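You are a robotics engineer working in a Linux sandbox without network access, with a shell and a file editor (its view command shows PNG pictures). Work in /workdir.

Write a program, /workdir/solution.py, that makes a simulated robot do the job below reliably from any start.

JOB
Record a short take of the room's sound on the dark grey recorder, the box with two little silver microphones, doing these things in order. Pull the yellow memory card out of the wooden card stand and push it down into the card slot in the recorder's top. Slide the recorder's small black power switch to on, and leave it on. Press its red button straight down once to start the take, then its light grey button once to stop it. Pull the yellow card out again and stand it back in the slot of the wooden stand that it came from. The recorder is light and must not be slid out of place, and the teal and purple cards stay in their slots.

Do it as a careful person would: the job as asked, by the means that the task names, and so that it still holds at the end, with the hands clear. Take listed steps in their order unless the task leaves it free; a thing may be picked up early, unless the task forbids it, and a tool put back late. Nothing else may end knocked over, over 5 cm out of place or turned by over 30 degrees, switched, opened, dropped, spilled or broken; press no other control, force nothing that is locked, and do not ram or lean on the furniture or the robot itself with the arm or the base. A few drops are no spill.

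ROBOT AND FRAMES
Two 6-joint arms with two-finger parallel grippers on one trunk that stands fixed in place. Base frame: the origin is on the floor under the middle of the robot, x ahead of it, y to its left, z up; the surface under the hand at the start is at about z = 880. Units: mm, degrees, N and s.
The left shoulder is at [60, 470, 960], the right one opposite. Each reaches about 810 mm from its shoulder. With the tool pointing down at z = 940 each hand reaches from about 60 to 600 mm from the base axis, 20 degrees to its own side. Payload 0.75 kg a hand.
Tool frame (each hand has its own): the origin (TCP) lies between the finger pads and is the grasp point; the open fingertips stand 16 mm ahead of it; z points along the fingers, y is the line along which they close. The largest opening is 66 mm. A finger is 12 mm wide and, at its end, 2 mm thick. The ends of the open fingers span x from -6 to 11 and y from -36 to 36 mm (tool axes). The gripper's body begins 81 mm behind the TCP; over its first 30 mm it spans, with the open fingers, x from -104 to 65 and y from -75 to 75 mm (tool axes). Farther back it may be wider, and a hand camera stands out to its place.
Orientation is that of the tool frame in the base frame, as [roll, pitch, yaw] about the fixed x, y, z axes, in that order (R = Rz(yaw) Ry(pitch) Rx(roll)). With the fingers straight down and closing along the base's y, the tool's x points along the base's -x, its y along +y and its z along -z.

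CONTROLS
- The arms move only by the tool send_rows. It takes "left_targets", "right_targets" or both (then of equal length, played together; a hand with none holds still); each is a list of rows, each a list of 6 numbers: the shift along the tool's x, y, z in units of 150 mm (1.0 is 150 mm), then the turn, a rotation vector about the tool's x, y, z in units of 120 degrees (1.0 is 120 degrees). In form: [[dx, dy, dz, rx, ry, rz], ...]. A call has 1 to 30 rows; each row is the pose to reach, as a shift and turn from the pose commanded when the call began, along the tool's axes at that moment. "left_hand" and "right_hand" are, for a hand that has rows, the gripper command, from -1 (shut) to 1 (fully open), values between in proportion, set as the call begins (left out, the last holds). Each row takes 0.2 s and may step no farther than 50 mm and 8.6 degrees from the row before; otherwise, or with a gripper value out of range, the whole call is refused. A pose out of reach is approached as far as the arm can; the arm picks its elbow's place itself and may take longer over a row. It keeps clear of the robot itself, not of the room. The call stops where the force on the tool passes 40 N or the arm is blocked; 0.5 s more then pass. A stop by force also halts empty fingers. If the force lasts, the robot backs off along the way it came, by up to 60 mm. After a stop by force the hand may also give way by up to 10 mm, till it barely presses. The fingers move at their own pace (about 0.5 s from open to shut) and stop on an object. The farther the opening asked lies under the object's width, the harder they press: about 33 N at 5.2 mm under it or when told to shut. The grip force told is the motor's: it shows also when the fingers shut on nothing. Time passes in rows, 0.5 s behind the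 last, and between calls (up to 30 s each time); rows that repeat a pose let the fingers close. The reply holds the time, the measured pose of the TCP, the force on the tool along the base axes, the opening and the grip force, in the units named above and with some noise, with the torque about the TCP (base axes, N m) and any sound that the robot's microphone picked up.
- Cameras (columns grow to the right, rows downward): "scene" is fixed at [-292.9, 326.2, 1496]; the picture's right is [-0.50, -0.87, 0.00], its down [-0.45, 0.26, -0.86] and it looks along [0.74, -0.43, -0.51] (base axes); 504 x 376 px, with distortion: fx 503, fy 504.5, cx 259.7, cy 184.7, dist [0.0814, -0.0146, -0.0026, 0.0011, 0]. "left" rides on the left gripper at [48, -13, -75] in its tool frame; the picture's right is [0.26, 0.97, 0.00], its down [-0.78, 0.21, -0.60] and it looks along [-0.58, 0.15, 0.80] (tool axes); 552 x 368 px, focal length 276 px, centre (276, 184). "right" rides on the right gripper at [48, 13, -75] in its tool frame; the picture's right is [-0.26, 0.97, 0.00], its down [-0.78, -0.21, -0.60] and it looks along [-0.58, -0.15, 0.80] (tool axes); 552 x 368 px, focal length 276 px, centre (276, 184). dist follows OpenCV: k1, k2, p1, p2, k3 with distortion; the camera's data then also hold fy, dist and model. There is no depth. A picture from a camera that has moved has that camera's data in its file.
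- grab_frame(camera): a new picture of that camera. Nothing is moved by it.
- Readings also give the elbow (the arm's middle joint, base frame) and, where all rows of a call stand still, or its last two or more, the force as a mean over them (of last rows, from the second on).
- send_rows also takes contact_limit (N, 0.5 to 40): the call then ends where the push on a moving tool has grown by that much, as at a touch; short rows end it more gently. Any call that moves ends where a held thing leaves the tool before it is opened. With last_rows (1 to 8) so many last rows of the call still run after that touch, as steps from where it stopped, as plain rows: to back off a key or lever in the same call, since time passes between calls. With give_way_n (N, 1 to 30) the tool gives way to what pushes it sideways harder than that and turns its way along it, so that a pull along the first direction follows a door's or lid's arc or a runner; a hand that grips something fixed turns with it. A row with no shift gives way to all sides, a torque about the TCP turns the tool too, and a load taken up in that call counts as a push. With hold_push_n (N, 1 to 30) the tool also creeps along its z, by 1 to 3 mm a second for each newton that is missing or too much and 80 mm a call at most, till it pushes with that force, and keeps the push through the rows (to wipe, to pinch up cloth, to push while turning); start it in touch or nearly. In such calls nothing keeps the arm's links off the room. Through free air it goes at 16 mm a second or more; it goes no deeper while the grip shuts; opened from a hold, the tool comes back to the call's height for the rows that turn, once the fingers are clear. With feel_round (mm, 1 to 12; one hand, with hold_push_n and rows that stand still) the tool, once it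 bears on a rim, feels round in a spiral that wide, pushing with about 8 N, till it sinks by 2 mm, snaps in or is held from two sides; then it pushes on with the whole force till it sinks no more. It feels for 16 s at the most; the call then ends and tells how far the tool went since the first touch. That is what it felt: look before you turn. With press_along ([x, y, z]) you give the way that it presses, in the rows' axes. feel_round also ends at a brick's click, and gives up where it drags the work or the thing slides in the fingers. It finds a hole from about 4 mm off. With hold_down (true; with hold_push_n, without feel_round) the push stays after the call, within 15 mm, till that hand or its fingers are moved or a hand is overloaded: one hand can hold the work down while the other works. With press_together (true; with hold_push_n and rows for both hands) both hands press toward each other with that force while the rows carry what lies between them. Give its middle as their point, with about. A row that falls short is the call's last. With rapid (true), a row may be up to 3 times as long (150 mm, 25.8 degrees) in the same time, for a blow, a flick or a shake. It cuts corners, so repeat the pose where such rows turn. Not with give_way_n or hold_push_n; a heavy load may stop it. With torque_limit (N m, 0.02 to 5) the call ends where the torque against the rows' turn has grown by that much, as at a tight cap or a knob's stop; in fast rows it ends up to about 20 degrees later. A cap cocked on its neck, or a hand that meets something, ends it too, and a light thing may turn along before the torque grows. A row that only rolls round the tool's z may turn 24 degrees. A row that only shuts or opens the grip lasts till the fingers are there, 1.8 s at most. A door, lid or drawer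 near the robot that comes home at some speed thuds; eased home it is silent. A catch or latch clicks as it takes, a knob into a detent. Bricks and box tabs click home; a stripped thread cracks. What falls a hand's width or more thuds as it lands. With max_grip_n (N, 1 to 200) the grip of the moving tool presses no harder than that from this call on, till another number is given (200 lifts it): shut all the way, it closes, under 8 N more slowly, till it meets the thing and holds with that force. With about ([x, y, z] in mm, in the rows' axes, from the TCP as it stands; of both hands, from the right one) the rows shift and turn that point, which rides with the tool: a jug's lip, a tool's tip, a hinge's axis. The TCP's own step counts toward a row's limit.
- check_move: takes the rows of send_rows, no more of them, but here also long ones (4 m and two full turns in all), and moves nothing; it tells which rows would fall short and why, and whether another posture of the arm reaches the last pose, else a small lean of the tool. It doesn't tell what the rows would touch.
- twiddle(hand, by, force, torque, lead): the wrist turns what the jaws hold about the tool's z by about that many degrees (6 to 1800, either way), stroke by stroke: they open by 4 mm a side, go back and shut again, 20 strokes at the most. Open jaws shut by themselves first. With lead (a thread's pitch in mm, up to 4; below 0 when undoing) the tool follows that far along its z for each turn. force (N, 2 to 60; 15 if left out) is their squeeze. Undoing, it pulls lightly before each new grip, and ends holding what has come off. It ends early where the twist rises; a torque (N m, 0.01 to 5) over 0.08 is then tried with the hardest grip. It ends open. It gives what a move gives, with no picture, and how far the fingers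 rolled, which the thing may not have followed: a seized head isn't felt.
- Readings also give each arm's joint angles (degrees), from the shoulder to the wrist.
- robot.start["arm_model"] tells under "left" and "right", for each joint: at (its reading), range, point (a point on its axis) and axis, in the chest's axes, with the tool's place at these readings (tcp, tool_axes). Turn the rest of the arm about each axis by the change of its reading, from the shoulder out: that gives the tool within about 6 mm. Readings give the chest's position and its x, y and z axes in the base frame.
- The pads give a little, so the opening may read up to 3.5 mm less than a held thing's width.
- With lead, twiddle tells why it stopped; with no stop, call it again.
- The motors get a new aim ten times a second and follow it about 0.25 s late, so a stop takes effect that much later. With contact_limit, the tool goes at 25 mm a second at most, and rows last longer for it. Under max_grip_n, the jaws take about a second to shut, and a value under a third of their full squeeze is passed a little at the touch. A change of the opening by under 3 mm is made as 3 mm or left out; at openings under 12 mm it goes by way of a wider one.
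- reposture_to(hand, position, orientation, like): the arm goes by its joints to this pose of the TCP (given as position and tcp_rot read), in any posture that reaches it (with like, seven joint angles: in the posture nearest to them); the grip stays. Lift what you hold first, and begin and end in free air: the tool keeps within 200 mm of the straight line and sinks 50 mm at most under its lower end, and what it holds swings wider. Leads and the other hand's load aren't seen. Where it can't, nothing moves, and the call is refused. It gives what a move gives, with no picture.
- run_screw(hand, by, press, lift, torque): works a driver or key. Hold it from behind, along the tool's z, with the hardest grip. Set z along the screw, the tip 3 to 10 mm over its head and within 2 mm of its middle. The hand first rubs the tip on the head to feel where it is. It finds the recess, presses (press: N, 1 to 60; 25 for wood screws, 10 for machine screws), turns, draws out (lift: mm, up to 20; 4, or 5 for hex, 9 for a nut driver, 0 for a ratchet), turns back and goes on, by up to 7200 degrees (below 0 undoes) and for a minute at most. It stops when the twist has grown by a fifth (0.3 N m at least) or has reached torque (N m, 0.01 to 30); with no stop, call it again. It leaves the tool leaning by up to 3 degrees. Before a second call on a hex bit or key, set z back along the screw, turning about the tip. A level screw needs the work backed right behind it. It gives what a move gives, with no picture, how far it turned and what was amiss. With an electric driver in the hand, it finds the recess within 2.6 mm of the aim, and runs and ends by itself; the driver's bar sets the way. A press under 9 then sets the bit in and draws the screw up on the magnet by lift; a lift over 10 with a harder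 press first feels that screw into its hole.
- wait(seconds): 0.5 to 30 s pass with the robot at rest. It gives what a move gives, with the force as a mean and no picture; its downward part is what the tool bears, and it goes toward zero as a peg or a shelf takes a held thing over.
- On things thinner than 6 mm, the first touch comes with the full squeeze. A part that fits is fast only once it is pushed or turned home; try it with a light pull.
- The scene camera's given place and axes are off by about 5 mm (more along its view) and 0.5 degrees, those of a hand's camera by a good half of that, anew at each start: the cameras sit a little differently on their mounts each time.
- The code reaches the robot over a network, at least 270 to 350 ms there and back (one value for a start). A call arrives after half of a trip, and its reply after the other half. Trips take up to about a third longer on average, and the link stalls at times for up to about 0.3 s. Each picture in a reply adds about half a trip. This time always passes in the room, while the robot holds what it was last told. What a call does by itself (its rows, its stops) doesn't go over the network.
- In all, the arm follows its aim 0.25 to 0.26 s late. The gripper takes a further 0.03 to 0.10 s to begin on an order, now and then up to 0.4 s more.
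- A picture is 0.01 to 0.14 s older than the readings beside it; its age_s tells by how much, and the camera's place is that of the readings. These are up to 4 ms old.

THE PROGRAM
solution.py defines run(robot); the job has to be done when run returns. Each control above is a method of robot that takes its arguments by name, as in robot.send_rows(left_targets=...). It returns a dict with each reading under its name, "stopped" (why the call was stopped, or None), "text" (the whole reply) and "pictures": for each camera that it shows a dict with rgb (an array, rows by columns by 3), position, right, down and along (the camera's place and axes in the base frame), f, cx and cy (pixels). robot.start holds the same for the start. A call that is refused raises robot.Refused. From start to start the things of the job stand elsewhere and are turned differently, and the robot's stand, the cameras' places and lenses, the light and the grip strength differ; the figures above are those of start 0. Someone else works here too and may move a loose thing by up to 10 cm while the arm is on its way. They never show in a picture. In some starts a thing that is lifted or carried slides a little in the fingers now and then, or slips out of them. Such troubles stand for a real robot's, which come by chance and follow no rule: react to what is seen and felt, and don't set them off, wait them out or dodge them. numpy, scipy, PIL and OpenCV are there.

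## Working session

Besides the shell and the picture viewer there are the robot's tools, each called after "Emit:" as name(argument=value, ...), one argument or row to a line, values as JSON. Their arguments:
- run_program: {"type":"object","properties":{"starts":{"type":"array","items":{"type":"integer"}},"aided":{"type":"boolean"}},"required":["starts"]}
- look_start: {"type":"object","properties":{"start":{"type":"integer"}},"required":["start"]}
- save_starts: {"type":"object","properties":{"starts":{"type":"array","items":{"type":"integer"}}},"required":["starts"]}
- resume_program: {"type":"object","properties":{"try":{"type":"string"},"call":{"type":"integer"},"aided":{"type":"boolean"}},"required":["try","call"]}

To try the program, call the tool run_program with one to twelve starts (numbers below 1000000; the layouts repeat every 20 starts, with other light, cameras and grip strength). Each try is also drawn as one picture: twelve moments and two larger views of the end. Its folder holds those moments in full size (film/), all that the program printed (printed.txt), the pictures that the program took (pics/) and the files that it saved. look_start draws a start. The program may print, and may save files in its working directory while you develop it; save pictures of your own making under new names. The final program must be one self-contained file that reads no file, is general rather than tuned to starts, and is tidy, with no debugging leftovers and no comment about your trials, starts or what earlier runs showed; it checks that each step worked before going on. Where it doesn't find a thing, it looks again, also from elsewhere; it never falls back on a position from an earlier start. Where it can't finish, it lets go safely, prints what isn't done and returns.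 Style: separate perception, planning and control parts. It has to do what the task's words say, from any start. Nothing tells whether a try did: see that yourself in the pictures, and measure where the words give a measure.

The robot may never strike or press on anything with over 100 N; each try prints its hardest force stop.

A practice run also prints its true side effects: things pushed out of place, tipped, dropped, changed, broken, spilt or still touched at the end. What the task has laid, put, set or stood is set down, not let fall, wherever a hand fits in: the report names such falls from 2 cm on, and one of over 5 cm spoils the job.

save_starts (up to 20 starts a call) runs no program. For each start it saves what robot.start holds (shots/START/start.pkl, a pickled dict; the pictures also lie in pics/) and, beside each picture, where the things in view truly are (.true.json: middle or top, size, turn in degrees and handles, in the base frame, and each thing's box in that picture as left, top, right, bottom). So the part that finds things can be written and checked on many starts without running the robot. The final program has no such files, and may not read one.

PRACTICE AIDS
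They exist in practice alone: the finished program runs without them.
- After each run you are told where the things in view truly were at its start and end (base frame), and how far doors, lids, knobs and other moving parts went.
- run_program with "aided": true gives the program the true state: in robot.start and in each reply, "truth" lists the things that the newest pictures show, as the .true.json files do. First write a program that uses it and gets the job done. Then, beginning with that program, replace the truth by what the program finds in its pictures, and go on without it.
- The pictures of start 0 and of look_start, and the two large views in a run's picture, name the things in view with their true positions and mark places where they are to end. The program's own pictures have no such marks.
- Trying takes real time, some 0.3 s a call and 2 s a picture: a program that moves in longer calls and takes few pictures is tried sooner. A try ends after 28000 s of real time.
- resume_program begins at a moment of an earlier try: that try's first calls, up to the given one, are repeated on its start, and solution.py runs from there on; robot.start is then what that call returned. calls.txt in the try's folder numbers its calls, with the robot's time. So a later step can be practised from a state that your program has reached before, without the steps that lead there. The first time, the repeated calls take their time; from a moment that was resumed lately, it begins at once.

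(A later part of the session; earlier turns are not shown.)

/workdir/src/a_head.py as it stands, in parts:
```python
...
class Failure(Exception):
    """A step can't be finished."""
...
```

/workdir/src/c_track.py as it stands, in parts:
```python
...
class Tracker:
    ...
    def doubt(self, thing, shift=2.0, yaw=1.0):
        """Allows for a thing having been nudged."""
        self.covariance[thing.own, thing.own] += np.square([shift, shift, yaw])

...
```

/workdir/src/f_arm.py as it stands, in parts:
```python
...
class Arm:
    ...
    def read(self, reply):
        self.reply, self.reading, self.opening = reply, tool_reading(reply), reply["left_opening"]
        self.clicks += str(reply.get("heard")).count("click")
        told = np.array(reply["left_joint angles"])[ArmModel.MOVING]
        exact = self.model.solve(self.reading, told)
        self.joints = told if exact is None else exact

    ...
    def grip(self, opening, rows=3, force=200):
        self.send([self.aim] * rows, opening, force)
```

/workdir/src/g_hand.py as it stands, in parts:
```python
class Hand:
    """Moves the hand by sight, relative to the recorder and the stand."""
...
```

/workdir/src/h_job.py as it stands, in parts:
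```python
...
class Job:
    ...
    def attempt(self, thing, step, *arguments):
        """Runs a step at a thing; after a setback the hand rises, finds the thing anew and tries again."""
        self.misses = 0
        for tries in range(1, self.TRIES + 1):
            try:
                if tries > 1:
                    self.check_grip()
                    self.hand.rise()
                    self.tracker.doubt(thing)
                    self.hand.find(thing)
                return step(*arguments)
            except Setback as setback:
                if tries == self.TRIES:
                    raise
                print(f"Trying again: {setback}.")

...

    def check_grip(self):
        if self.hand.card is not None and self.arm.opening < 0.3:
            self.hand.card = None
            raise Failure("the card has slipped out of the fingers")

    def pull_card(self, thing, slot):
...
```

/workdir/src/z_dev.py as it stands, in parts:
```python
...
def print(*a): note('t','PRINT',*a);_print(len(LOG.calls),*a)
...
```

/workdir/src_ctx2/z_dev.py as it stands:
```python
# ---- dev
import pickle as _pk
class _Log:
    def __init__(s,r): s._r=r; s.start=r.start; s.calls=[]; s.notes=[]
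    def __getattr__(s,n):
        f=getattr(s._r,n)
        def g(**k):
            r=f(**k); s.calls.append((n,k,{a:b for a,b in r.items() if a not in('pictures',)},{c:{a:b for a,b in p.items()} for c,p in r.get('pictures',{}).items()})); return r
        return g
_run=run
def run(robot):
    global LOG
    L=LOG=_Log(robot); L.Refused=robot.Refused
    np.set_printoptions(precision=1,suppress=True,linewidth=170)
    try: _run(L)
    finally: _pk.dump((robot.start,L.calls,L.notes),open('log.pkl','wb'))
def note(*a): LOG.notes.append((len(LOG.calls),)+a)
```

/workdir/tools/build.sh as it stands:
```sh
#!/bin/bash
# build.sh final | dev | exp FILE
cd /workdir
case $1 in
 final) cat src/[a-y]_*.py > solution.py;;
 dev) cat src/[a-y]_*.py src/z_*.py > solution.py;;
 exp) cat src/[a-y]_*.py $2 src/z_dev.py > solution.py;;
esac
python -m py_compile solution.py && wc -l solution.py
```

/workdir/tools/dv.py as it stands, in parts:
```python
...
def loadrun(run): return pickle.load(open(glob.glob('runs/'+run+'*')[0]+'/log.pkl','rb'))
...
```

View /workdir/pics/a.png

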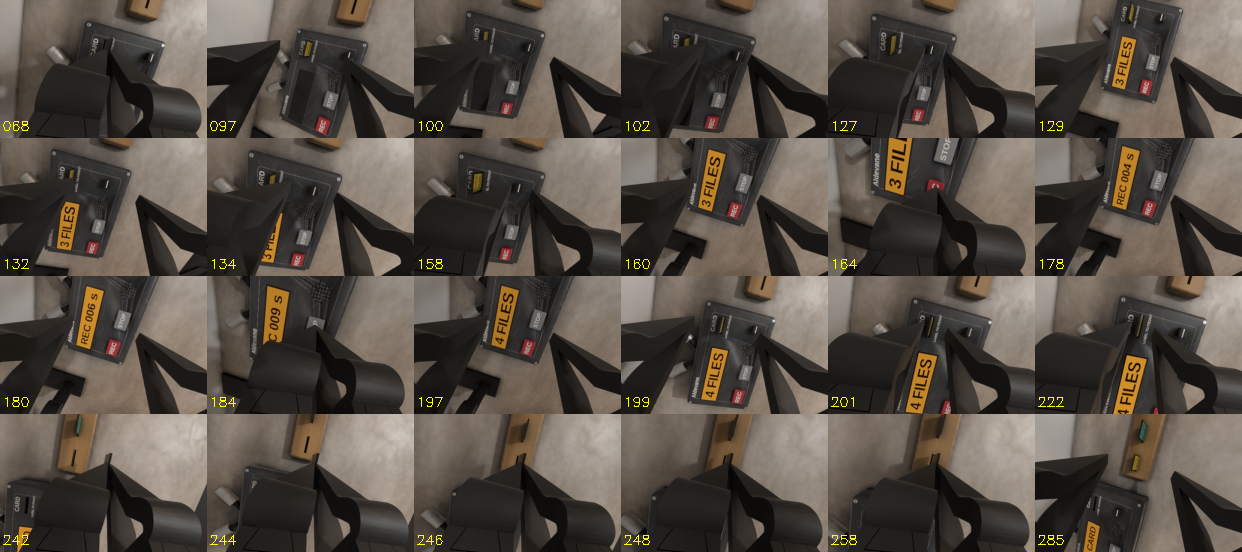

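```bash
cd /workdir; cat src/b_see.py src/d_read.py
```

```text
# ---------------------------------------------------------------------------- perception: pictures

GREY, RED, BLUE, WOOD = range(4)
RIDGE, DARK_INSIDE, BRIGHT_INSIDE = 0, 1, -1
Fit = collections.namedtuple("Fit", "state information fitting seen")


class Picture:
    """One camera picture with its lens and its pose as read."""

    def __init__(self, data):
        self.rgb = np.asarray(data["rgb"], np.float32)
        self.height, self.width = self.rgb.shape[:2]
        self.pose = frame(nearest_rotation([data["right"], data["down"], data["along"]]), data["position"])
        self.focal = np.array([data["f"], data.get("fy", data["f"])])
        self.centre = np.array([data["cx"], data["cy"]]) - 0.5
        self.distortion = data.get("dist")
        self.clear = np.ones((self.height, self.width), np.uint8)
        self.channels = [self.rgb.mean(2), self.rgb[..., 0], self.rgb[..., 2], self.rgb[..., 0] - self.rgb[..., 2]]

    def project(self, pose, points):
        """Array coordinates (column, row) of points, seen by this lens from a pose."""
        local = (np.asarray(points, float) - pose[:3, 3]) @ pose[:3, :3]
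        plane = np.clip(local[..., :2] / np.maximum(local[..., 2:], 1.0), -20.0, 20.0)
        if self.distortion is not None:
            k1, k2, p1, p2, k3 = self.distortion
            x, y = plane[..., :1], plane[..., 1:]
            r2 = np.minimum(x * x + y * y, 1.2)
            skew = np.concatenate([2 * p1 * x * y + p2 * (r2 + 2 * x * x), p1 * (r2 + 2 * y * y) + 2 * p2 * x * y], -1)
            plane = plane * (1 + r2 * (k1 + r2 * (k2 + r2 * k3))) + skew
        return plane * self.focal + self.centre

    def hide(self, pose, corners, margin=4):
        """Marks what a convex body in front of the camera covers."""
        hull = cv2.convexHull(np.round(self.project(pose, corners)).astype(np.int32))
        cv2.fillConvexPoly(self.clear, hull, 0)
        cv2.polylines(self.clear, [hull], True, 0, 2 * margin + 1)

    def shows(self, pixels):
        column, row = np.round(pixels[..., 0]).astype(int), np.round(pixels[..., 1]).astype(int)
        inside = (column > 3) & (column < self.width - 4) & (row > 3) & (row < self.height - 4)
        return inside & (self.clear[row * inside, column * inside] > 0)

    def sample(self, channel, pixels):
        return map_coordinates(self.channels[channel], [pixels[..., 1], pixels[..., 0]], order=1, mode="nearest")


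class Edges:
    """Points along a thing's edges, each with its direction, outward side, polarity and channel."""

    def __init__(self):
        self.points, self.along, self.outward = np.zeros((3, 0, 3))
        self.polarity, self.channel = np.zeros((2, 0), int)

    @property
    def softness(self):
        """How many pixels count as one at each point: the wood's rounded outline is less sharp."""
        return np.where(self.channel == WOOD, 2.2, 1.0)

    def add_line(self, start, end, outward, polarity, channel=GREY, inset=1.5, spacing=2.5):
        start, end = np.asarray(start, float), np.asarray(end, float)
        length = np.linalg.norm(end - start)
        count = max(2, int(length / spacing))
        along = np.tile((end - start) / length, (count, 1))
        self.points = np.vstack([self.points, start + along * np.linspace(inset, length - inset, count)[:, None]])
        self.along = np.vstack([self.along, along])
        self.outward = np.vstack([self.outward, np.tile(outward, (count, 1))])
        self.polarity = np.append(self.polarity, [polarity] * count)
        self.channel = np.append(self.channel, [channel] * count)

    def add_rectangle(self, centre, size, polarity, **options):
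        for start, end, outward in rectangle_sides(centre, size):
            self.add_line(start, end, outward, polarity, **options)


def rectangle_sides(centre, size):
    """Start, end and outward direction of each side of a level rectangle."""
    half = np.array([size[0], size[1], 0.0]) / 2
    for outward in np.array([[1.0, 0, 0], [0, 1, 0], [-1, 0, 0], [0, -1, 0]]):
        middle, run = centre + outward * half, np.cross(UP, outward) * half
        yield middle - run, middle + run, outward


class EdgeSearch:
    """How much a picture looks like an edge, at steps across each edge point of a model."""

    STEP = 0.25

    def __init__(self, picture, pose, edges, reach):
        self.pixels = picture.project(pose, edges.points)
        tangent = unit(picture.project(pose, edges.points + 0.1 * edges.along) - self.pixels + 1e-9)
        outward = picture.project(pose, edges.points + 0.1 * edges.outward) - self.pixels
        self.normal = tangent[:, ::-1] * [1, -1]
        self.normal *= np.where((self.normal * outward).sum(1) < 0, -1, 1)[:, None]
        steps = np.arange(-reach - 3, reach + 3.01, self.STEP)
        across = self.pixels[:, None] + self.normal[:, None] * steps[:, None]
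        patch = across[:, :, None] + tangent[:, None, None] * np.arange(-2, 3)[:, None]
        profile = np.zeros(across.shape[:2])
        for channel in set(edges.channel):
            profile[edges.channel == channel] = picture.sample(channel, patch[edges.channel == channel]).mean(2)
        step = gaussian_filter1d(profile, 2.5, axis=1, order=1) * 4 * edges.polarity[:, None]
        ridge = gaussian_filter1d(profile, 3.2, axis=1, order=2) * -16
        strength = np.where((edges.polarity == RIDGE)[:, None], ridge, step) * picture.shows(across)
        self.offsets, self.strength = steps[12:-12], strength[:, 12:-12]
        self.visible = picture.shows(self.pixels)

    def peaks(self, least=2.0):
        """The edge pixel of each point, and whether there is one."""
        rows = np.arange(len(self.pixels))
        best = self.strength.argmax(1)
        index = np.clip(best, 1, len(self.offsets) - 2)
        before, peak, after = (self.strength[rows, index + k] for k in (-1, 0, 1))
        fraction = 0.5 * (before - after) / (before - 2 * peak + after - 1e-9)
        found = (best == index) & (peak > least) & (np.minimum(before, after) > 0) & self.visible
        offset = self.offsets[index] + self.STEP * np.clip(fraction, -1, 1)
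        return self.pixels + self.normal * offset[:, None], found


def fit_edges(picture, edges, camera_pose_of, prior, covariance, reaches, start=None, least=2.0):
    """Adjusts parameters till a model's edges lie on a picture's.

    camera_pose_of gives the camera's pose in the model's frame for some parameters. Returns the
    parameters, the information that the picture adds, and which points fit and are in view.
    """
    state = np.array(prior if start is None else start, float)
    prior_weight = np.linalg.inv(covariance)
    for reach in reaches:
        search = EdgeSearch(picture, camera_pose_of(state), edges, reach)
        pixels, found = search.peaks(least)

        def misfit(x):
            offset = ((picture.project(camera_pose_of(x), edges.points) - pixels) * search.normal).sum(1)
            return (offset / edges.softness)[found]

        slope = np.stack([(misfit(state + 0.01 * e) - misfit(state)) / 0.01 for e in np.eye(len(state))], 1)
        for width in (reach / 2, reach / 4, reach / 6, reach / 6):
            error = misfit(state)
            weighted = slope.T / (1 + (error / width) ** 2)
            information = weighted @ slope
            state -= np.linalg.solve(information + prior_weight, weighted @ error + prior_weight @ (state - prior))
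    fitting = found.copy()
    fitting[found] = np.abs(misfit(state)) < 0.8
    return Fit(state, information, fitting, search.visible)


def likely_starts(picture, edges, camera_pose_of, prior, changes, count=4, reach=36):
    """Of some changes to the parameters, the few distinct ones that put a model on the most edges."""
    search = EdgeSearch(picture, camera_pose_of(prior), edges, reach)
    slope = [((picture.project(camera_pose_of(prior + e), edges.points) - search.pixels) * search.normal).sum(1)
             for e in np.eye(len(prior))]
    support = maximum_filter(np.clip(search.strength, 0.0, 6.0), (1, 9))
    index = np.clip(np.round((changes @ slope + reach) / search.STEP).astype(int), 0, support.shape[1] - 1)
    score = support[np.arange(len(support)), index].sum(1)
    for _ in range(count):
        best = changes[score.argmax()]
        score[np.linalg.norm(changes - best, axis=1) < 3.0] = -1.0
        yield prior + best


# ---------------------------------------------------------------------------- perception: models

def recorder_edges(empty_slot):
    """The marks on the recorder's top. Its border line is left out beside the display and the brand's name."""
    edges = Edges()
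    border = np.array([[41.5, 32, 0], [41.5, -70, 0], [-41.5, -70, 0], [-41.5, 70, 0], [6, 70, 0]])
    for start, end in zip(border, border[1:]):
        edges.add_line(start, end, np.cross(UP, unit(end - start)), RIDGE, inset=4.0)
    edges.add_rectangle(DISPLAY, DISPLAY_SIZE, DARK_INSIDE)
    if empty_slot is not None:
        edges.add_rectangle(empty_slot, np.subtract(SLOT_SIZE, 0.15), DARK_INSIDE, inset=1.2, spacing=1.5)
    edges.add_rectangle(GREY_BUTTON, BUTTON_SIZE, BRIGHT_INSIDE, inset=2.0)
    edges.add_rectangle(RED_BUTTON, BUTTON_SIZE, BRIGHT_INSIDE, channel=RED, inset=2.0)
    for x in (-48.7, 48.7):
        edges.add_rectangle(np.array([x, -78.55, 0.0]), (4.1, 4.1), BRIGHT_INSIDE, inset=1.8)
    return edges


def stand_edges(eye, empty_slot, rounding=2.0, shaded=0.35):
    """The stand's outline as seen from a point of its frame, and the slots' rims where no card hides them.

    The outermost strip of its rounded edges is shaded and doesn't show as wood.
    """
    edges = Edges()
    for start, end, outward in rectangle_sides(np.zeros(3), np.subtract(STAND_SIZE[:2], 2 * rounding)):
        side_in_view = (eye - start) @ outward > rounding
        axis = -UP * (STAND_SIZE[2] - rounding if side_in_view else rounding)
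        sight = unit(np.cross(end - start, eye - start - axis))
        shift = axis + (rounding - shaded) * sight * np.sign(sight @ outward)
        edges.add_line(start + shift, end + shift, outward, BRIGHT_INSIDE, channel=WOOD, inset=4.0)
    for slot in STAND_SLOTS:
        for start, end, outward in rectangle_sides(slot, SLOT_SIZE):
            if slot is empty_slot or (outward[1] and (eye - start) @ outward > 5.0):
                edges.add_line(start, end, outward, DARK_INSIDE, inset=1.2, spacing=1.0 if outward[1] else 2.0)
    return edges


def card_edges(eye, blur=0.12):
    """The card's outline as seen from a point of its frame, whose origin is the middle of its foot.

    The foot itself is left out, as its bright contacts blur it.
    """
    edges, centre, half, axes = Edges(), UP * CARD_SIZE[2] / 2, CARD_SIZE / 2 - blur, np.eye(3)
    for (a, b), (side_a, side_b) in itertools.product(itertools.combinations(range(3), 2), itertools.product((-1, 1), repeat=2)):
        normal_a, normal_b, run = side_a * axes[a], side_b * axes[b], axes[3 - a - b] * half
        middle = centre + (normal_a + normal_b) * half
        if ((eye - middle) @ normal_a > 0) != ((eye - middle) @ normal_b > 0) and normal_b[2] >= 0:
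            short = run[0] > 0
            edges.add_line(middle - run, middle + run, normal_a + normal_b, DARK_INSIDE, channel=BLUE,
                           inset=0.8 if short else 1.8, spacing=0.5 if short else 1.2 if run[1] > 0 else 3.0)
    return edges


def card_corners():
    return np.array(list(itertools.product((-0.5, 0.5), (-0.5, 0.5), (0, 1)))) * CARD_SIZE


def finger_edges(opening):
    """The outline of both fingers in the tool frame."""
    edges = Edges()
    rear, front = FINGERTIP_X
    for side in (-1, 1):
        def at(x, outside, z):
            return [x, side * (opening / 2 + outside), z]

        edges.add_line(at(front, 2.27, 16), at(15.4, 17.5, -20), [1, 0, 0], DARK_INSIDE, inset=2.0, spacing=2.0)
        edges.add_line(at(rear, 0, 16), at(front, 0, 16), [0, -side, 0], DARK_INSIDE, inset=2.0, spacing=1.8)
        edges.add_line(at(rear, 0, 16), at(-14.9, 3.7, -20), [0, -side, 0], DARK_INSIDE, inset=2.0, spacing=2.0)
    return edges


def finger_bodies(opening):
    """The corners of convex bodies that enclose the fingers, in the tool frame."""
    sections = [(16, FINGERTIP_X, (0, 2.3)), (-29, (-18.2, 17.3), (0, 21.3)), (-36, (-21, 21), (0, 29)),
                (-50, (-26, 24), (0, 32)), (-70, (-33, 22), (0, 27))]
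    for side, pair in itertools.product((-1, 1), zip(sections, sections[1:])):
        yield [[x, side * (opening / 2 + y), z] for z, xs, ys in pair for x in xs for y in ys]


# ---------------------------------------------------------------------------- perception: card, switch, display

def colour_share(picture, view, colour, points):
    """How much of a colour shows at some points; what is hidden counts as none."""
    pixels = picture.project(view, points)
    values = map_coordinates(colour_maps(picture)[colour], [pixels[..., 1], pixels[..., 0]], order=1)
    return float((values * picture.shows(pixels)).mean())


def yellow_share(picture, view, slot):
    """How yellow it is where the label of a card standing in a slot would be."""
    return colour_share(picture, view, "yellow", grid(slot + [-1.0, 0.0, 9.0], 1, 2, (14.0, 10.0), 1.0))


def switch_travel(picture, view):
    """How far the white stripe on the power switch stands from off; None if it doesn't show."""
    cell, margin = 0.2, 4.0
    pixels = picture.project(view, grid(SWITCH_OFF + [SWITCH_TRAVEL / 2, 0, 0], 0, 1, (SWITCH_TRAVEL + 2 * margin, 6.0), cell))
    profile = np.median(picture.sample(GREY, pixels), axis=1)
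    ridge = gaussian_filter1d(profile, 3.0) - gaussian_filter1d(profile, 12.0)
    peak = ridge.argmax()
    return peak * cell - margin if picture.shows(pixels[peak]).all() and ridge[peak] > 15.0 else None


def display_image(picture, view):
    """The display's brightness, seen squarely; NaN where it is hidden."""
    pixels = picture.project(view, grid(DISPLAY, 0, 1, np.subtract(DISPLAY_SIZE, 6.0), 0.5))
    return np.where(picture.shows(pixels), cv2.GaussianBlur(picture.sample(RED, pixels), (0, 0), 1.5), np.nan)


def display_is_lit(picture, view):
    return colour_share(picture, view, "amber", grid(DISPLAY, 0, 1, np.subtract(DISPLAY_SIZE, 6.0), 2.0)) > 0.15


def likeness(first, second):
    """The correlation of two display images."""
    shown = np.isfinite(first + second)
    if shown.mean() < 0.5:
        raise Setback("the display is hidden")
    return float(np.corrcoef(first[shown], second[shown])[0, 1])


class HeldCard:
    """The card's pose in the tool frame. Between the pads it can only slide and roll in its own plane."""

    SPREAD = np.diag([0.4, 5.0, 1.0, 10.0]) ** 2

    def __init__(self, pose):
        across, up = np.array([0.0, -1.0, 0.0]), unit(pose[:3, 2] * [1, 0, 1])
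        self.pose = frame(np.transpose([across, np.cross(up, across), up]), pose[:3, 3] * [1, 0, 1])

    @property
    def foot(self):
        return self.pose[:3, 3]

    @property
    def lean(self):
        """The tool's lean at which the card stands upright."""
        return float(np.degrees(np.arctan2(self.pose[0, 2], -self.pose[2, 2])))

    def outline(self, data, mount):
        """The picture without the fingers, which hide all but the card's far end."""
        picture = Picture(data)
        for body in finger_bodies(0.0):
            picture.hide(mount, body, margin=3)
        return picture

    def measure(self, data, mount):
        """Fits the card's outline against a light background; tells whether that worked."""
        picture = self.outline(data, mount)
        pivot = apply(np.linalg.inv(self.pose), FINGERTIP - [0, 0, 4]) * [0, 1, 1]

        def pose_of(x):
            rotation = turn([x[3], 0.0, 0.0])
            return self.pose @ frame(rotation, x[:3] + pivot - rotation @ pivot)

        def view_of(x):
            return np.linalg.inv(pose_of(x)) @ mount

        def fit_from(state):
            for reaches in ((6, 4), (3, 2)):
                edges = card_edges(view_of(state)[:3, 3])
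                fit = fit_edges(picture, edges, view_of, np.zeros(4), self.SPREAD, reaches, state, least=10.0)
                state = fit.state
            parts = [np.abs(edges.along).argmax(1) == axis for axis in range(3)]
            return np.mean([fit.fitting[part].sum() / max(fit.seen[part].sum(), 2) for part in parts]), fit

        best_score, best = 0.0, None
        for slide, roll in itertools.product((0, -2.5, 2.5, -5, 5), (0, -8, 8, -16, 16)):
            score, fit = fit_from(np.array([0.0, slide, 0.0, roll]))
            if score > best_score + 0.05:
                best_score, best = score, fit
            if best_score > 0.9:
                break
        if best_score < 0.8:
            return False
        self.pose = pose_of(best.state)
        return True
```

```bash
cd /workdir; python - <<'E'
s=open('src/h_job.py').read()
s=s.replace('''    def check_grip(self):
        if self.hand.card is not None and self.arm.opening < 0.3:
            self.hand.card = None
            raise Failure("the card has slipped out of the fingers")
''','''    def check_grip(self, trouble=Failure):
        if self.hand.card is not None and self.arm.opening < 0.3:
            self.hand.card = None
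            raise trouble("the card has slipped out of the fingers")
''')
s=s.replace('''        self.tracker.doubt(thing)
        self.check_grip()
        self.tracker.empty_slot[thing] = slot''','''        self.tracker.doubt(thing)
        self.check_grip(Setback)
        self.tracker.empty_slot[thing] = slot''')
open('src/h_job.py','w').write(s)
open('tools/exp12.py','w').write('''

# the first pull at each thing leaves the card behind
_lift=Hand.lift;_n=[0]
def _l(self,h,step=6.0):
    if h==22.0 and step==4.0:
        _n[0]+=1
        if _n[0] in (1,3):
            self.arm.grip(20.0);_lift(self,h,step);self.arm.grip(0.0,rows=4);return
    _lift(self,h,step)
Hand.lift=_l
''')
E
tools/build.sh exp tools/exp12.py
```

```text
1295 solution.py
```

Emit:
run_program(
  starts=[3002],
  aided=true,
)

```text
start 3002: the program crashed; ended at 62 s after 47 calls; force stops 0; side effects: card yellow is still touched; picture: runs/040_start3002/film.png
truly, at the start (base frame, mm): memory card middle [276.0, 45.0, 902.0], turned -90.0 degrees; recorder's card slot top [321.0, 125.0, 906.0], turned -90.0 degrees; recorder power switch middle [262.0, 120.0, 923.0], slid to 0.0 (shut 0.0, open 12.0); recorder's red button middle [268.0, 235.0, 920.0], slid to -0.0 (shut 0.0, open 2.0); recorder's grey button middle [268.0, 190.0, 920.0], slid to -0.0 (shut 0.0, open 2.0); card stand's left slot top [276.0, 45.0, 886.0], turned -90.0 degrees; lid middle [380.0, -744.0, 1058.0], turned -68.0 degrees; guitar lead middle [520.0, -459.0, 1152.0]; phones knob middle [416.0, -596.0, 960.0], turned to 60.0 degrees (shut 0.0, open 270.0); effects send knob middle [390.0, -534.0, 957.0], turned to 135.0 degrees (shut 0.0, open 270.0); effects bass knob middle [421.0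, -532.0, 961.0], turned to 135.0 degrees (shut 0.0, open 270.0); mixer power switch middle [456.0, -598.0, 964.0], slid to -0.0 (shut 0.0, open 12.0); phantom power switch middle [454.0, -566.0, 964.0], slid to -0.0 (shut 0.0, open 12.0); effects treble knob middle [452.0, -531.0, 966.0], turned to 135.0 degrees (shut 0.0, open 270.0); effects pan knob middle [360.0, -535.0, 951.0], turned to 135.0 degrees (shut 0.0, open 270.0); aux send knob middle [389.0, -503.0, 957.0], turned to 135.0 degrees (shut 0.0, open 270.0)
truly, at the end (base frame, mm): memory card middle [276.0, 45.0, 902.0], turned -90.0 degrees; recorder power switch middle [262.0, 120.0, 923.0], slid to 0.0 (shut 0.0, open 12.0); recorder's red button middle [268.0, 235.0, 920.0], slid to -0.0 (shut 0.0, open 2.0); recorder's grey button middle [268.0, 190.0, 920.0], slid to -0.0 (shut 0.0, open 2.0); card stand's left slot top [276.0, 45.0, 886.0], turned -90.0 degrees; memory card middle [276.0, 0.0, 902.0], turned -90.0 degrees; card stand middle [276.0, 0.0, 889.0], turned -90.0 degrees; desk recorder middle [320.0, 180.0, 899.0], turned -90.0 degrees; lid middle [380.0, -744.0, 1058.0], turned -68.0 degrees; guitar lead middle [520.0, -459.0, 1152.0]; phones knob middle [416.0, -596.0, 960.0], turned to 60.0 degrees (shut 0.0, open 270.0); effects send knob middle [390.0, -534.0, 957.0], turned to 135.0 degrees (shut 0.0, open 270.0); effects bass knob middle [421.0, -532.0, 961.0], turned to 135.0 degrees (shut 0.0, open 270.0); mixer power switch middle [456.0, -598.0, 964.0], slid to -0.0 (shut 0.0, open 12.0); phantom power switch middle [454.0, -566.0, 964.0], slid to -0.0 (shut 0.0, open 12.0); effects treble knob middle [452.0, -531.0, 966.0], turned to 135.0 degrees (shut 0.0, open 270.0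)
truly, parts that move: recorder power switch slides from 0 (shut) to 12 (open) mm: 0 at the start, 0 to 0 on the way, 0 at the end; recorder's red button slides from 0 (shut) to 2 (open) mm: -0 at the start, -0 to -0 on the way, -0 at the end; recorder's grey button slides from 0 (shut) to 2 (open) mm: -0 at the start, -0 to -0 on the way, -0 at the end; phones knob turns from 0 (shut) to 270 (open) degrees: 60 at the start, 60 to 60 on the way, 60 at the end; effects send knob turns from 0 (shut) to 270 (open) degrees: 135 at the start, 135 to 135 on the way, 135 at the end; effects bass knob turns from 0 (shut) to 270 (open) degrees: 135 at the start, 135 to 135 on the way, 135 at the end; mixer power switch slides from 0 (shut) to 12 (open) mm: -0 at the start, -0 to -0 on the way, -0 at the end; phantom power switch slides from 0 (shut) to 12 (open) mm: -0 at the start, -0 to -0 on the way, -0 at the end
Traceback (most recent call last):
  File "solution.py", line 1294, in run
    try: _run(L)
         ~~~~^^^
  File "solution.py", line 1232, in run
    steps[0][1]()
    ~~~~~~~~~~~^^
  File "solution.py", line 1049, in load_card
    self.attempt(STAND, self.pull_card, STAND, self.stand_slot)
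    ~~~~~~~~~~~~^^^^^^^^^^^^^^^^^^^^^^^^^^^^^^^^^^^^^^^^^^^^^^^
  File "solution.py", line 1025, in attempt
    return step(*arguments)
  File "solution.py", line 1086, in pull_card
    hand.lift(22.0, step=4.0)
    ~~~~~~~~~^^^^^^^^^^^^^^^^
  File "solution.py", line 1247, in _l
    _n[0]+=1
TypeError: can only concatenate str (not "int") to str
```

```bash
cd /workdir; sed -i 's/_n\b/_pulls/g' tools/exp12.py; cat tools/exp12.py; tools/build.sh exp tools/exp12.py
```

```text
# the first pull at each thing leaves the card behind
_lift=Hand.lift;_pulls=[0]
def _l(self,h,step=6.0):
    if h==22.0 and step==4.0:
        _pulls[0]+=1
        if _pulls[0] in (1,3):
            self.arm.grip(20.0);_lift(self,h,step);self.arm.grip(0.0,rows=4);return
    _lift(self,h,step)
Hand.lift=_l
1295 solution.py
```

Emit:
run_program(
  starts=[3002],
  aided=true,
)

```text
start 3002: the program ran to its end; ended at 344 s after 286 calls; force stops 0; side effects: none; picture: runs/041_start3002/film.png
truly, at the start (base frame, mm): memory card middle [276.0, 45.0, 902.0], turned -90.0 degrees; recorder's card slot top [321.0, 125.0, 906.0], turned -90.0 degrees; recorder power switch middle [262.0, 120.0, 923.0], slid to 0.0 (shut 0.0, open 12.0); recorder's red button middle [268.0, 235.0, 920.0], slid to -0.0 (shut 0.0, open 2.0); recorder's grey button middle [268.0, 190.0, 920.0], slid to -0.0 (shut 0.0, open 2.0); card stand's left slot top [276.0, 45.0, 886.0], turned -90.0 degrees; lid middle [380.0, -744.0, 1058.0], turned -68.0 degrees; guitar lead middle [520.0, -459.0, 1152.0]; phones knob middle [416.0, -596.0, 960.0], turned to 60.0 degrees (shut 0.0, open 270.0); effects send knob middle [390.0, -534.0, 957.0], turned to 135.0 degrees (shut 0.0, open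 270.0); effects bass knob middle [421.0, -532.0, 961.0], turned to 135.0 degrees (shut 0.0, open 270.0); mixer power switch middle [456.0, -598.0, 964.0], slid to -0.0 (shut 0.0, open 12.0); phantom power switch middle [454.0, -566.0, 964.0], slid to -0.0 (shut 0.0, open 12.0); effects treble knob middle [452.0, -531.0, 966.0], turned to 135.0 degrees (shut 0.0, open 270.0); effects pan knob middle [360.0, -535.0, 951.0], turned to 135.0 degrees (shut 0.0, open 270.0); aux send knob middle [389.0, -503.0, 957.0], turned to 135.0 degrees (shut 0.0, open 270.0)
truly, at the end (base frame, mm): memory card middle [275.0, 45.0, 902.0], turned -88.0 degrees; recorder's card slot top [322.0, 125.0, 906.0], turned -90.0 degrees; recorder power switch middle [275.0, 120.0, 923.0], slid to 12.0 (shut 0.0, open 12.0); recorder's red button middle [268.0, 235.0, 920.0], slid to -0.0 (shut 0.0, open 2.0); recorder's grey button middle [269.0, 190.0, 920.0], slid to -0.0 (shut 0.0, open 2.0); card stand's left slot top [274.0, 45.0, 886.0], turned -89.0 degrees; lid middle [380.0, -744.0, 1058.0], turned -68.0 degrees; guitar lead middle [520.0, -459.0, 1152.0]; phones knob middle [416.0, -596.0, 960.0], turned to 60.0 degrees (shut 0.0, open 270.0); effects send knob middle [390.0, -534.0, 957.0], turned to 135.0 degrees (shut 0.0, open 270.0); effects bass knob middle [421.0, -532.0, 961.0], turned to 135.0 degrees (shut 0.0, open 270.0); mixer power switch middle [456.0, -598.0, 964.0], slid to -0.0 (shut 0.0, open 12.0); phantom power switch middle [454.0, -566.0, 964.0], slid to -0.0 (shut 0.0, open 12.0); effects treble knob middle [452.0, -531.0, 966.0], turned to 135.0 degrees (shut 0.0, open 270.0); effects pan knob middle [360.0, -535.0, 951.0], turned to 135.0 degrees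 (shut 0.0, open 270.0); aux send knob middle [389.0, -503.0, 957.0], turned to 135.0 degrees (shut 0.0, open 270.0)
truly, parts that move: recorder power switch slides from 0 (shut) to 12 (open) mm: 0 at the start, 0 to 12 on the way, 12 at the end; recorder's red button slides from 0 (shut) to 2 (open) mm: -0 at the start, -0 to 2 on the way, -0 at the end; recorder's grey button slides from 0 (shut) to 2 (open) mm: -0 at the start, -0 to 2 on the way, -0 at the end; phones knob turns from 0 (shut) to 270 (open) degrees: 60 at the start, 60 to 60 on the way, 60 at the end; effects send knob turns from 0 (shut) to 270 (open) degrees: 135 at the start, 135 to 135 on the way, 135 at the end; effects bass knob turns from 0 (shut) to 270 (open) degrees: 135 at the start, 135 to 135 on the way, 135 at the end; mixer power switch slides from 0 (shut) to 12 (open) mm: -0 at the start, -0 to -0 on the way, -0 at the end; phantom power switch slides from 0 (shut) to 12 (open) mm: -0 at the start, -0 to -0 on the way, -0 at the end
50 Trying again: the card has slipped out of the fingers.
161 The button bounced and clicked more than once.
210 Trying again: the card has slipped out of the fingers.
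285 The take is recorded and the yellow card is back in the stand.
```

```bash
cd /workdir; python - <<'E'
exec(open('tools/dv.py').read())
s,c,n=loadrun('041')
for k in list(range(148,162))+list(range(172,186)):
    x=c[k]
    if x[0]=='send_rows':
        r=np.array(x[1]['left_targets'])
        print(k+1,len(r),np.round(np.linalg.norm(r[:,:3],axis=1)*150,1)[:4],x[2]['left_position'],x[2].get('heard'),x[2]['left_joint angles'][1],x[2]['left_joint angles'][3],x[2]['left_wrist_force'])
print([x for x in n if x[1]=='t' and 140<x[0]<190 and x[2] in('lower','likeness')])
E
cat tools/exp9.py | head -70; cat tools/clicks.py
```

```text
149 7 [12.2 18.9 24.7 30.5] [274.3, 122.8, 976.5] None 3.3 103.8 [0.0, 1.1, -9.3]
151 5 [ 4.4 20.7 39.7 58.9] [280.2, 196.7, 995.1] None -10.8 116.3 [7.4, -11.4, 4.3]
153 4 [ 0.7 16.2 32.5 48.8] [264.0, 233.4, 968.9] None -16.5 127.0 [8.4, -10.1, 3.0]
154 4 [10.6 16.7 21.9 27.2] [263.8, 233.9, 949.5] None -14.8 129.3 [2.7, -0.6, 7.9]
156 1 [1.9] [263.7, 233.9, 948.3] None -14.7 129.5 [1.5, -0.5, 7.4]
157 1 [1.3] [262.7, 234.1, 947.1] None -14.7 129.7 [2.7, -0.9, 7.4]
158 1 [1.2] [262.8, 233.7, 945.3] None -14.5 130.0 [1.5, -0.7, 7.6]
159 1 [1.2] [262.5, 234.1, 943.6] None -14.5 130.2 [1.0, -2.3, 8.4]
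160 3 [ 1.6  4.9 10.3] [262.3, 234.2, 937.2] click, click -13.3 130.3 [-4.6, 8.8, 10.8]
161 2 [21.6 40.5] [261.4, 232.8, 965.8] None -18.5 130.2 [6.3, -3.9, -3.1]
162 4 [ 6.  15.3 30.  45.2] [276.0, 198.7, 989.9] None -11.4 117.9 [-6.7, 9.5, -5.1]
173 1 [1.9] [262.3, 189.1, 945.8] None -8.4 123.9 [0.0, -2.5, 7.4]
174 1 [1.2] [262.6, 189.9, 944.8] None -8.3 124.1 [0.3, -2.5, 7.6]
175 1 [1.2] [262.7, 189.7, 943.5] None -8.2 124.2 [2.1, -2.4, 7.5]
176 1 [1.2] [262.7, 189.8, 942.3] None -8.0 124.2 [-0.4, -0.4, 6.7]
177 3 [ 1.8  5.4 11.5] [263.3, 189.2, 937.1] click -7.1 124.3 [-4.3, 3.9, 14.0]
178 2 [24.2 45.3] [264.5, 189.2, 964.4] None -11.7 124.3 [4.6, -9.3, 0.3]
179 3 [ 7.9 12.4 27.1] [279.0, 201.4, 988.5] None -11.3 118.2 [-7.9, 8.7, -5.9]
181 5 [ 0.8 20.4 40.1 59.8] [315.1, 133.9, 980.1] None 2.2 107.2 [-10.2, 9.2, -3.2]
183 2 [ 3.3 20.9] [325.0, 132.4, 968.8] None 4.1 107.3 [1.0, -3.9, 6.5]
185 1 [1.4] [325.9, 133.4, 967.2] None 4.2 107.5 [1.3, -2.4, 7.1]
186 1 [2.6] [324.9, 133.2, 965.6] None 4.2 107.8 [2.6, -0.9, 5.9]
[(142, 't', 'lower', [-0.2, 0.6, 4.8], 0.3), (152, 't', 'likeness', 1.0), (159, 't', 'lower', [-0.6, 0.3, 6.6], 0.0), (163, 't', 'likeness', 0.23), (165, 't', 'likeness', 0.24), (176, 't', 'lower', [-0.0, 0.5, 5.5], 1.2), (180, 't', 'likeness', 0.93)]


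def run(robot):
    job = Job(robot); hand=job.hand; arm=job.arm
    hand.overview(RECORDER,STAND);hand.find(RECORDER)
    res=collections.defaultdict(list);rng=np.random.default_rng(1)
    def rec(): return np.array([t for t in arm.reply['truth'] if 'red button' in t['name']][0]['centre'][:2])
    def runup(h,speed,extra):
        lever=abs(arm.model.forward(arm.joints)[1][2,SHOULDER]);angle=(h+2)/lever+extra
        rows=int(round(angle*lever/speed));arm.nod(*np.linspace(0,-angle,rows+1)[1:])
    def near(h):
        lever=abs(arm.model.forward(arm.joints)[1][2,SHOULDER])
        for _ in range(8):
            z=hand.where(RECORDER,FINGERTIP_CORNER)[2]-button[2]
            if z<h: break
            arm.nod(-np.clip(z-h+.4,.6,1.2)/lever)
    def U(h): near(1.1);arm.nod(-1.4)
    def V(h): near(1.1);arm.nod(-.75,-1.5)
    def W(h): arm.nod(-.3,-.9,-1.9)
    styles={'U':(3,U),'V':(3,V),'W':(3,W)}
    try:
      for rep in range(16):
        button=(RED_BUTTON,GREY_BUTTON)[rep%2]
        job.tracker.doubt(RECORDER)
        hand.go(RECORDER, [-12, 15, 55], 12.0, tilts=ROOMY_TILTS, opening=FULL_OPENING)
        hand.look(RECORDER)
        hand.go(RECORDER, button + UP * 28, 12.0, FINGERTIP_CORNER, ROOMY_TILTS, opening=0.0)
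        for name in 'UVW'*8:
            h,f=styles[name];h+=rng.uniform(-.5,.5)
            hand.go(RECORDER, button + UP * (h+5), 12.0, FINGERTIP_CORNER, ROOMY_TILTS, step=6.0)
            h=hand.lower(RECORDER, button + UP * h, FINGERTIP_CORNER)[0][2]-button[2]
            c0=arm.clicks;r0=rec()
            f(h)
            now=max(t['now'] for t in arm.reply['truth'] if 'button' in t['name'])
            c1=arm.clicks;w=hand.where(RECORDER,FINGERTIP_CORNER)-button
            arm.nod(4.0,7.5)
            res[name].append((c1-c0,arm.clicks-c1,rec()-r0,now,w))
    finally:
      for name in res: print(name,dict(collections.Counter('%d%d'%r[:2] for r in res[name])),np.mean([r[2] for r in res[name]],0).round(2).tolist(),min(r[3] for r in res[name]),np.mean([r[4] for r in res[name]],0).round(1).tolist())
import sys,pickle,glob,numpy as np
for d in sorted(glob.glob('runs/'+sys.argv[1]+'*')):
    if not glob.glob(d+'/log.pkl'): continue
    s,c,n=pickle.load(open(d+'/log.pkl','rb'))
    for i,x in enumerate(c):
        r=x[2]
        if r.get('heard'):
            p=next(y[2] for y in c[i-1::-1] if 'left_position' in y[2])
            print(d[5:],i+1,repr(r['heard']),'rows',len(x[1]['left_targets']),'dt',round(r['clock']-p['clock'],1),'open',p['left_opening'],r['left_opening'],'gf',p['left_gripper_force'],r['left_gripper_force'],'dpos',np.round(np.subtract(r['left_position'],p['left_position']),1),'cmd',round(150*np.linalg.norm(x[1]['left_targets'][-1][:3]),1),[t['now'] for t in r.get('truth',[]) if 'button' in t['name']])
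```

```bash
cd /workdir; for f in runs/03[234]*/printed.txt; do echo $f; cut -c1-140 $f; done; sed -n 1,22p tools/exp8.py; python tools/clicks.py 0[12] | grep "click, click" | cut -c1-170; python tools/clicks.py 0[12] | wc -l
```

```text
runs/032_start1011/printed.txt
31 dn 0:-0.0 2:0.1 3:0.3 4:0.5 5:0.7 6:0.9 7:1.3* 8:2.0
41 up 0:2.0 2:1.9 3:1.8 4:1.7 5:1.6 6:1.5 7:1.4 8:1.2
43 dn 0:1.5
52 up 0:1.5 1:1.3 2:1.1 3:1.3 5:1.2 6:1.1 7:0.9
64 dn 0:0.9 1:0.8 4:0.9 5:1.0 6:1.1 8:1.2* 9:1.3 10:1.4
71 up 0:1.4 1:1.3 2:1.2 3:1.1 5:0.8
80 dn 0:0.7 1:0.9 4:1.0 5:1.1 6:1.2* 7:1.4
90 up 0:1.5 1:1.4 3:1.3 4:1.2 5:1.1 6:1.0 7:0.9 8:0.7
97 dn 0:0.9 2:1.0 3:1.1 4:1.2* 5:1.5
103 up 0:1.5 1:1.4 2:1.1 3:0.8 4:0.6
111 dn 0:0.5 1:0.4 2:0.5 3:0.6 4:0.9 5:1.1 6:1.5*
125 up 0:1.6 1:1.7 2:1.4 3:1.3 4:1.2 6:1.1 8:1.0 9:0.9 10:0.8 11:0.6 12:0.5
138 dn 0:1.2* 1:1.0 6:1.1 9:1.2 10:1.3 11:1.4
147 up 0:1.5 1:1.4 2:1.3 3:1.2 4:0.9 5:0.8 6:0.6 7:0.3
155 dn 0:0.3 1:0.4 2:0.6 3:0.7 4:0.8 5:1.2* 6:1.5
166 up 0:1.7 1:1.5 2:1.3 3:1.2 4:0.9 5:0.8 6:0.6 7:0.4 9:0.3
178 dn 0:0.5 3:0.6 5:0.7 6:0.9 7:1.0 9:1.2* 10:1.7*
192 up 0:1.5 1:1.3 2:1.1 3:0.8 4:0.6 5:0.4 6:0.6 9:0.5 10:0.4 11:0.3 12:0.1
207 dn 0:1.0 1:0.8 2:0.7 6:0.8 7:0.7 8:0.9 9:1.0 11:1.1 12:1.2 13:2.0**
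runs/033_start1002/printed.txt
P {'10': 95, '20': 1} [0.08, -0.14] 2.0 [0.1, -0.0, -1.7]
Q {'10': 95, '20': 1} [0.19, -0.2] 2.0 [0.2, 0.1, -1.8]
R {'10': 87, '20': 9} [0.05, -0.08] 2.0 [-0.2, 0.5, -1.8]
T {'20': 1, '10': 95} [0.11, -0.11] 2.0 [0.1, 0.2, -1.9]
runs/033_start1004/printed.txt
P {'10': 92, '20': 3, '00': 1} [0.21, -0.16] -0.0 [0.3, -0.1, -1.4]
Q {'10': 93, '20': 3} [0.22, -0.11] 2.0 [0.1, -0.2, -1.4]
R {'10': 94, '20': 2} [0.12, -0.05] 2.0 [-0.2, -0.3, -1.4]
T {'10': 91, '20': 5} [0.14, -0.12] 2.0 [-0.1, -0.1, -1.4]
runs/033_start1011/printed.txt
P {'10': 95, '00': 1} [0.08, -0.08] 0.6 [0.4, -0.2, -1.8]
Q {'10': 95, '20': 1} [0.12, -0.05] 2.0 [0.4, -0.1, -1.8]
R {'10': 94, '20': 2} [0.07, -0.04] 2.0 [0.2, -0.2, -1.8]
T {'10': 91, '20': 5} [0.05, -0.06] 2.0 [-0.0, -0.4, -1.8]
runs/033_start1017/printed.txt
P {'10': 91, '02': 1, '00': 4} [0.14, -0.11] -0.0 [0.2, -0.1, -1.8]
Q {'10': 96} [0.15, -0.07] 2.0 [-0.1, -0.2, -2.0]
R {'10': 95, '20': 1} [0.09, -0.05] 2.0 [-0.3, 0.0, -1.9]
T {'10': 93, '20': 3} [0.11, -0.06] 2.0 [-0.2, -0.2, -2.0]
runs/034_start1002/printed.txt
U {'10': 126, '20': 2} [0.08, -0.05] 2.0 [0.2, 0.2, -1.8]
V {'10': 125, '20': 3} [0.05, -0.09] 2.0 [0.3, -0.0, -1.8]
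W {'10': 127, '20': 1} [0.05, -0.07] 2.0 [0.3, 0.1, -1.8]
runs/034_start1004/printed.txt
U {'10': 124, '20': 3, '00': 1} [0.11, -0.12] 0.1 [0.3, -0.3, -1.6]
V {'10': 125, '20': 3} [0.21, -0.09] 2.0 [0.3, -0.2, -1.7]
W {'10': 127, '20': 1} [0.11, -0.09] 2.0 [0.4, -0.2, -1.7]
runs/034_start1011/printed.txt
U {'10': 124, '20': 3, '01': 1} [0.09, -0.02] 0.8 [0.1, -0.1, -1.8]
V {'10': 126, '20': 2} [0.07, -0.04] 2.0 [0.3, -0.1, -1.8]
W {'10': 128} [0.1, -0.12] 2.0 [0.4, -0.3, -1.8]


def run(robot):
    job = Job(robot); hand=job.hand; arm=job.arm
    hand.overview(RECORDER,STAND);hand.find(RECORDER)
    res=collections.defaultdict(list);rng=np.random.default_rng(1)
    def rec(): return np.array([t for t in arm.reply['truth'] if 'red button' in t['name']][0]['centre'][:2])
    def runup(h,speed,extra):
        lever=abs(arm.model.forward(arm.joints)[1][2,SHOULDER]);angle=(h+2)/lever+extra
        rows=int(round(angle*lever/speed));arm.nod(*np.linspace(0,-angle,rows+1)[1:])
    styles={'P':(3,lambda h:arm.nod(*np.linspace(0.0,-1.7,4)[1:])),'Q':(11,lambda h:runup(h,5.5,1.2)),'R':(11,lambda h:runup(h,8.5,1.2)),'T':(11,lambda h:runup(h,3.2,1.2))}
    try:
      for rep in range(16):
        button=(RED_BUTTON,GREY_BUTTON)[rep%2]
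        job.tracker.doubt(RECORDER)
        hand.go(RECORDER, [-12, 15, 55], 12.0, tilts=ROOMY_TILTS, opening=FULL_OPENING)
        hand.look(RECORDER)
        hand.go(RECORDER, button + UP * 28, 12.0, FINGERTIP_CORNER, ROOMY_TILTS, opening=0.0)
        for name in 'PQRT'*6:
            h,f=styles[name];h+=rng.uniform(-1,1)
            hand.go(RECORDER, button + UP * (h+5), 12.0, FINGERTIP_CORNER, ROOMY_TILTS, step=6.0)
            h=hand.lower(RECORDER, button + UP * h, FINGERTIP_CORNER)[0][2]-button[2]
011_start0 140 'click, click' rows 1 dt 1.0 open 0.0 0.0 gf 25.8 26.3 dpos [ 0.4 -0.2 -1.2] cmd 1.6 [-0.0, 2.0]
017_start4 154 'click, click' rows 2 dt 1.3 open 0.0 0.0 gf 21.0 20.9 dpos [ 0.5 -0.1 -4.2] cmd 9.0 [-0.0, 2.0]
018_start8 124 'click, click' rows 2 dt 1.2 open 0.0 0.0 gf 25.8 25.5 dpos [ 0.9  0.  -5.9] cmd 9.0 [2.0, -0.0]
019_start11 116 'click, click' rows 2 dt 1.8 open 0.9 0.0 gf 0.1 26.1 dpos [ 1.2 -0.2 -4.9] cmd 9.0 [2.0, -0.0]
021_start11 178 'click, click' rows 2 dt 1.8 open 0.9 0.0 gf 0.0 25.9 dpos [ 0.5 -0.2 -5.7] cmd 9.0 [2.0, -0.0]
021_start11 259 'click, click' rows 1 dt 1.1 open 0.0 0.0 gf 26.0 25.6 dpos [ 0.4 -0.7 -1.4] cmd 1.5 [-0.0, 1.5]
021_start8 270 'click, click' rows 2 dt 1.2 open 0.0 0.0 gf 0.0 0.2 dpos [ 0.  -0.2 -5.4] cmd 8.9 [-0.0, 2.0]
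021_start8 374 'click, click' rows 8 dt 2.4 open 0.0 0.0 gf 0.1 0.7 dpos [ 0.8 -0.3 -4.9] cmd 8.9 [-0.0, 2.0]
021_start8 635 'click, click' rows 2 dt 1.2 open 0.0 0.0 gf 25.9 25.8 dpos [ 1.3 -0.8 -4.4] cmd 8.9 [-0.0, 2.0]
022_start4 506 'click, click' rows 2 dt 1.3 open 0.0 0.0 gf 18.9 19.2 dpos [ 2.  -1.  -4.8] cmd 9.0 [-0.0, 2.0]
022_start4 708 'click, click' rows 2 dt 1.4 open 0.0 0.0 gf 21.1 21.7 dpos [ 0.2 -0.2 -5.3] cmd 9.0 [2.0, -0.0]
022_start4 778 'click, click' rows 1 dt 1.1 open 0.0 0.0 gf 21.3 21.3 dpos [ 5.  -2.6 -4.9] cmd 13.0 [-0.0, 2.0]
022_start4 893 'click, click' rows 1 dt 1.1 open 0.0 0.0 gf 21.4 21.0 dpos [ 1.6 -0.9 -5.1] cmd 13.0 [-0.0, 2.0]
022_start4 1117 'click, click' rows 1 dt 1.2 open 0.0 0.0 gf 21.0 21.8 dpos [ 2.7 -1.5 -5.5] cmd 13.0 [-0.0, 2.0]
022_start4 1333 'click, click' rows 1 dt 1.2 open 0.0 0.0 gf 19.4 19.6 dpos [ 2.2 -1.  -4. ] cmd 13.1 [2.0, -0.0]
022_start4 1390 'click, click' rows 1 dt 1.0 open 0.0 0.0 gf 20.9 21.3 dpos [ 2.  -1.3 -3.3] cmd 13.0 [-0.0, 2.0]
022_start4 1418 'click, click' rows 1 dt 1.1 open 0.0 0.0 gf 21.2 20.8 dpos [ 2.1 -1.1 -4.8] cmd 13.0 [2.0, -0.0]
022_start8 1205 'click, click' rows 1 dt 1.0 open 0.0 0.0 gf 23.7 23.5 dpos [ 2.6 -1.4 -2.8] cmd 12.9 [2.0, -0.0]
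023_start17 382 'click, click' rows 1 dt 1.0 open 0.0 0.0 gf 19.5 19.6 dpos [ 1.3 -0.8 -4.2] cmd 12.1 [-0.0, 2.0]
023_start17 607 'click, click' rows 5 dt 1.9 open 0.0 0.0 gf 19.2 19.6 dpos [-0.3  0.2 -4. ] cmd 12.0 [-0.0, 2.0]
023_start4 396 'click, click' rows 1 dt 1.1 open 0.0 0.0 gf 20.0 19.8 dpos [-0.2  0.1 -5. ] cmd 12.0 [2.0, -0.0]
023_start4 1171 'click, click' rows 1 dt 1.1 open 0.0 0.0 gf 20.2 20.3 dpos [ 0.1 -0.2 -3.1] cmd 12.0 [-0.0, 2.0]
807
```

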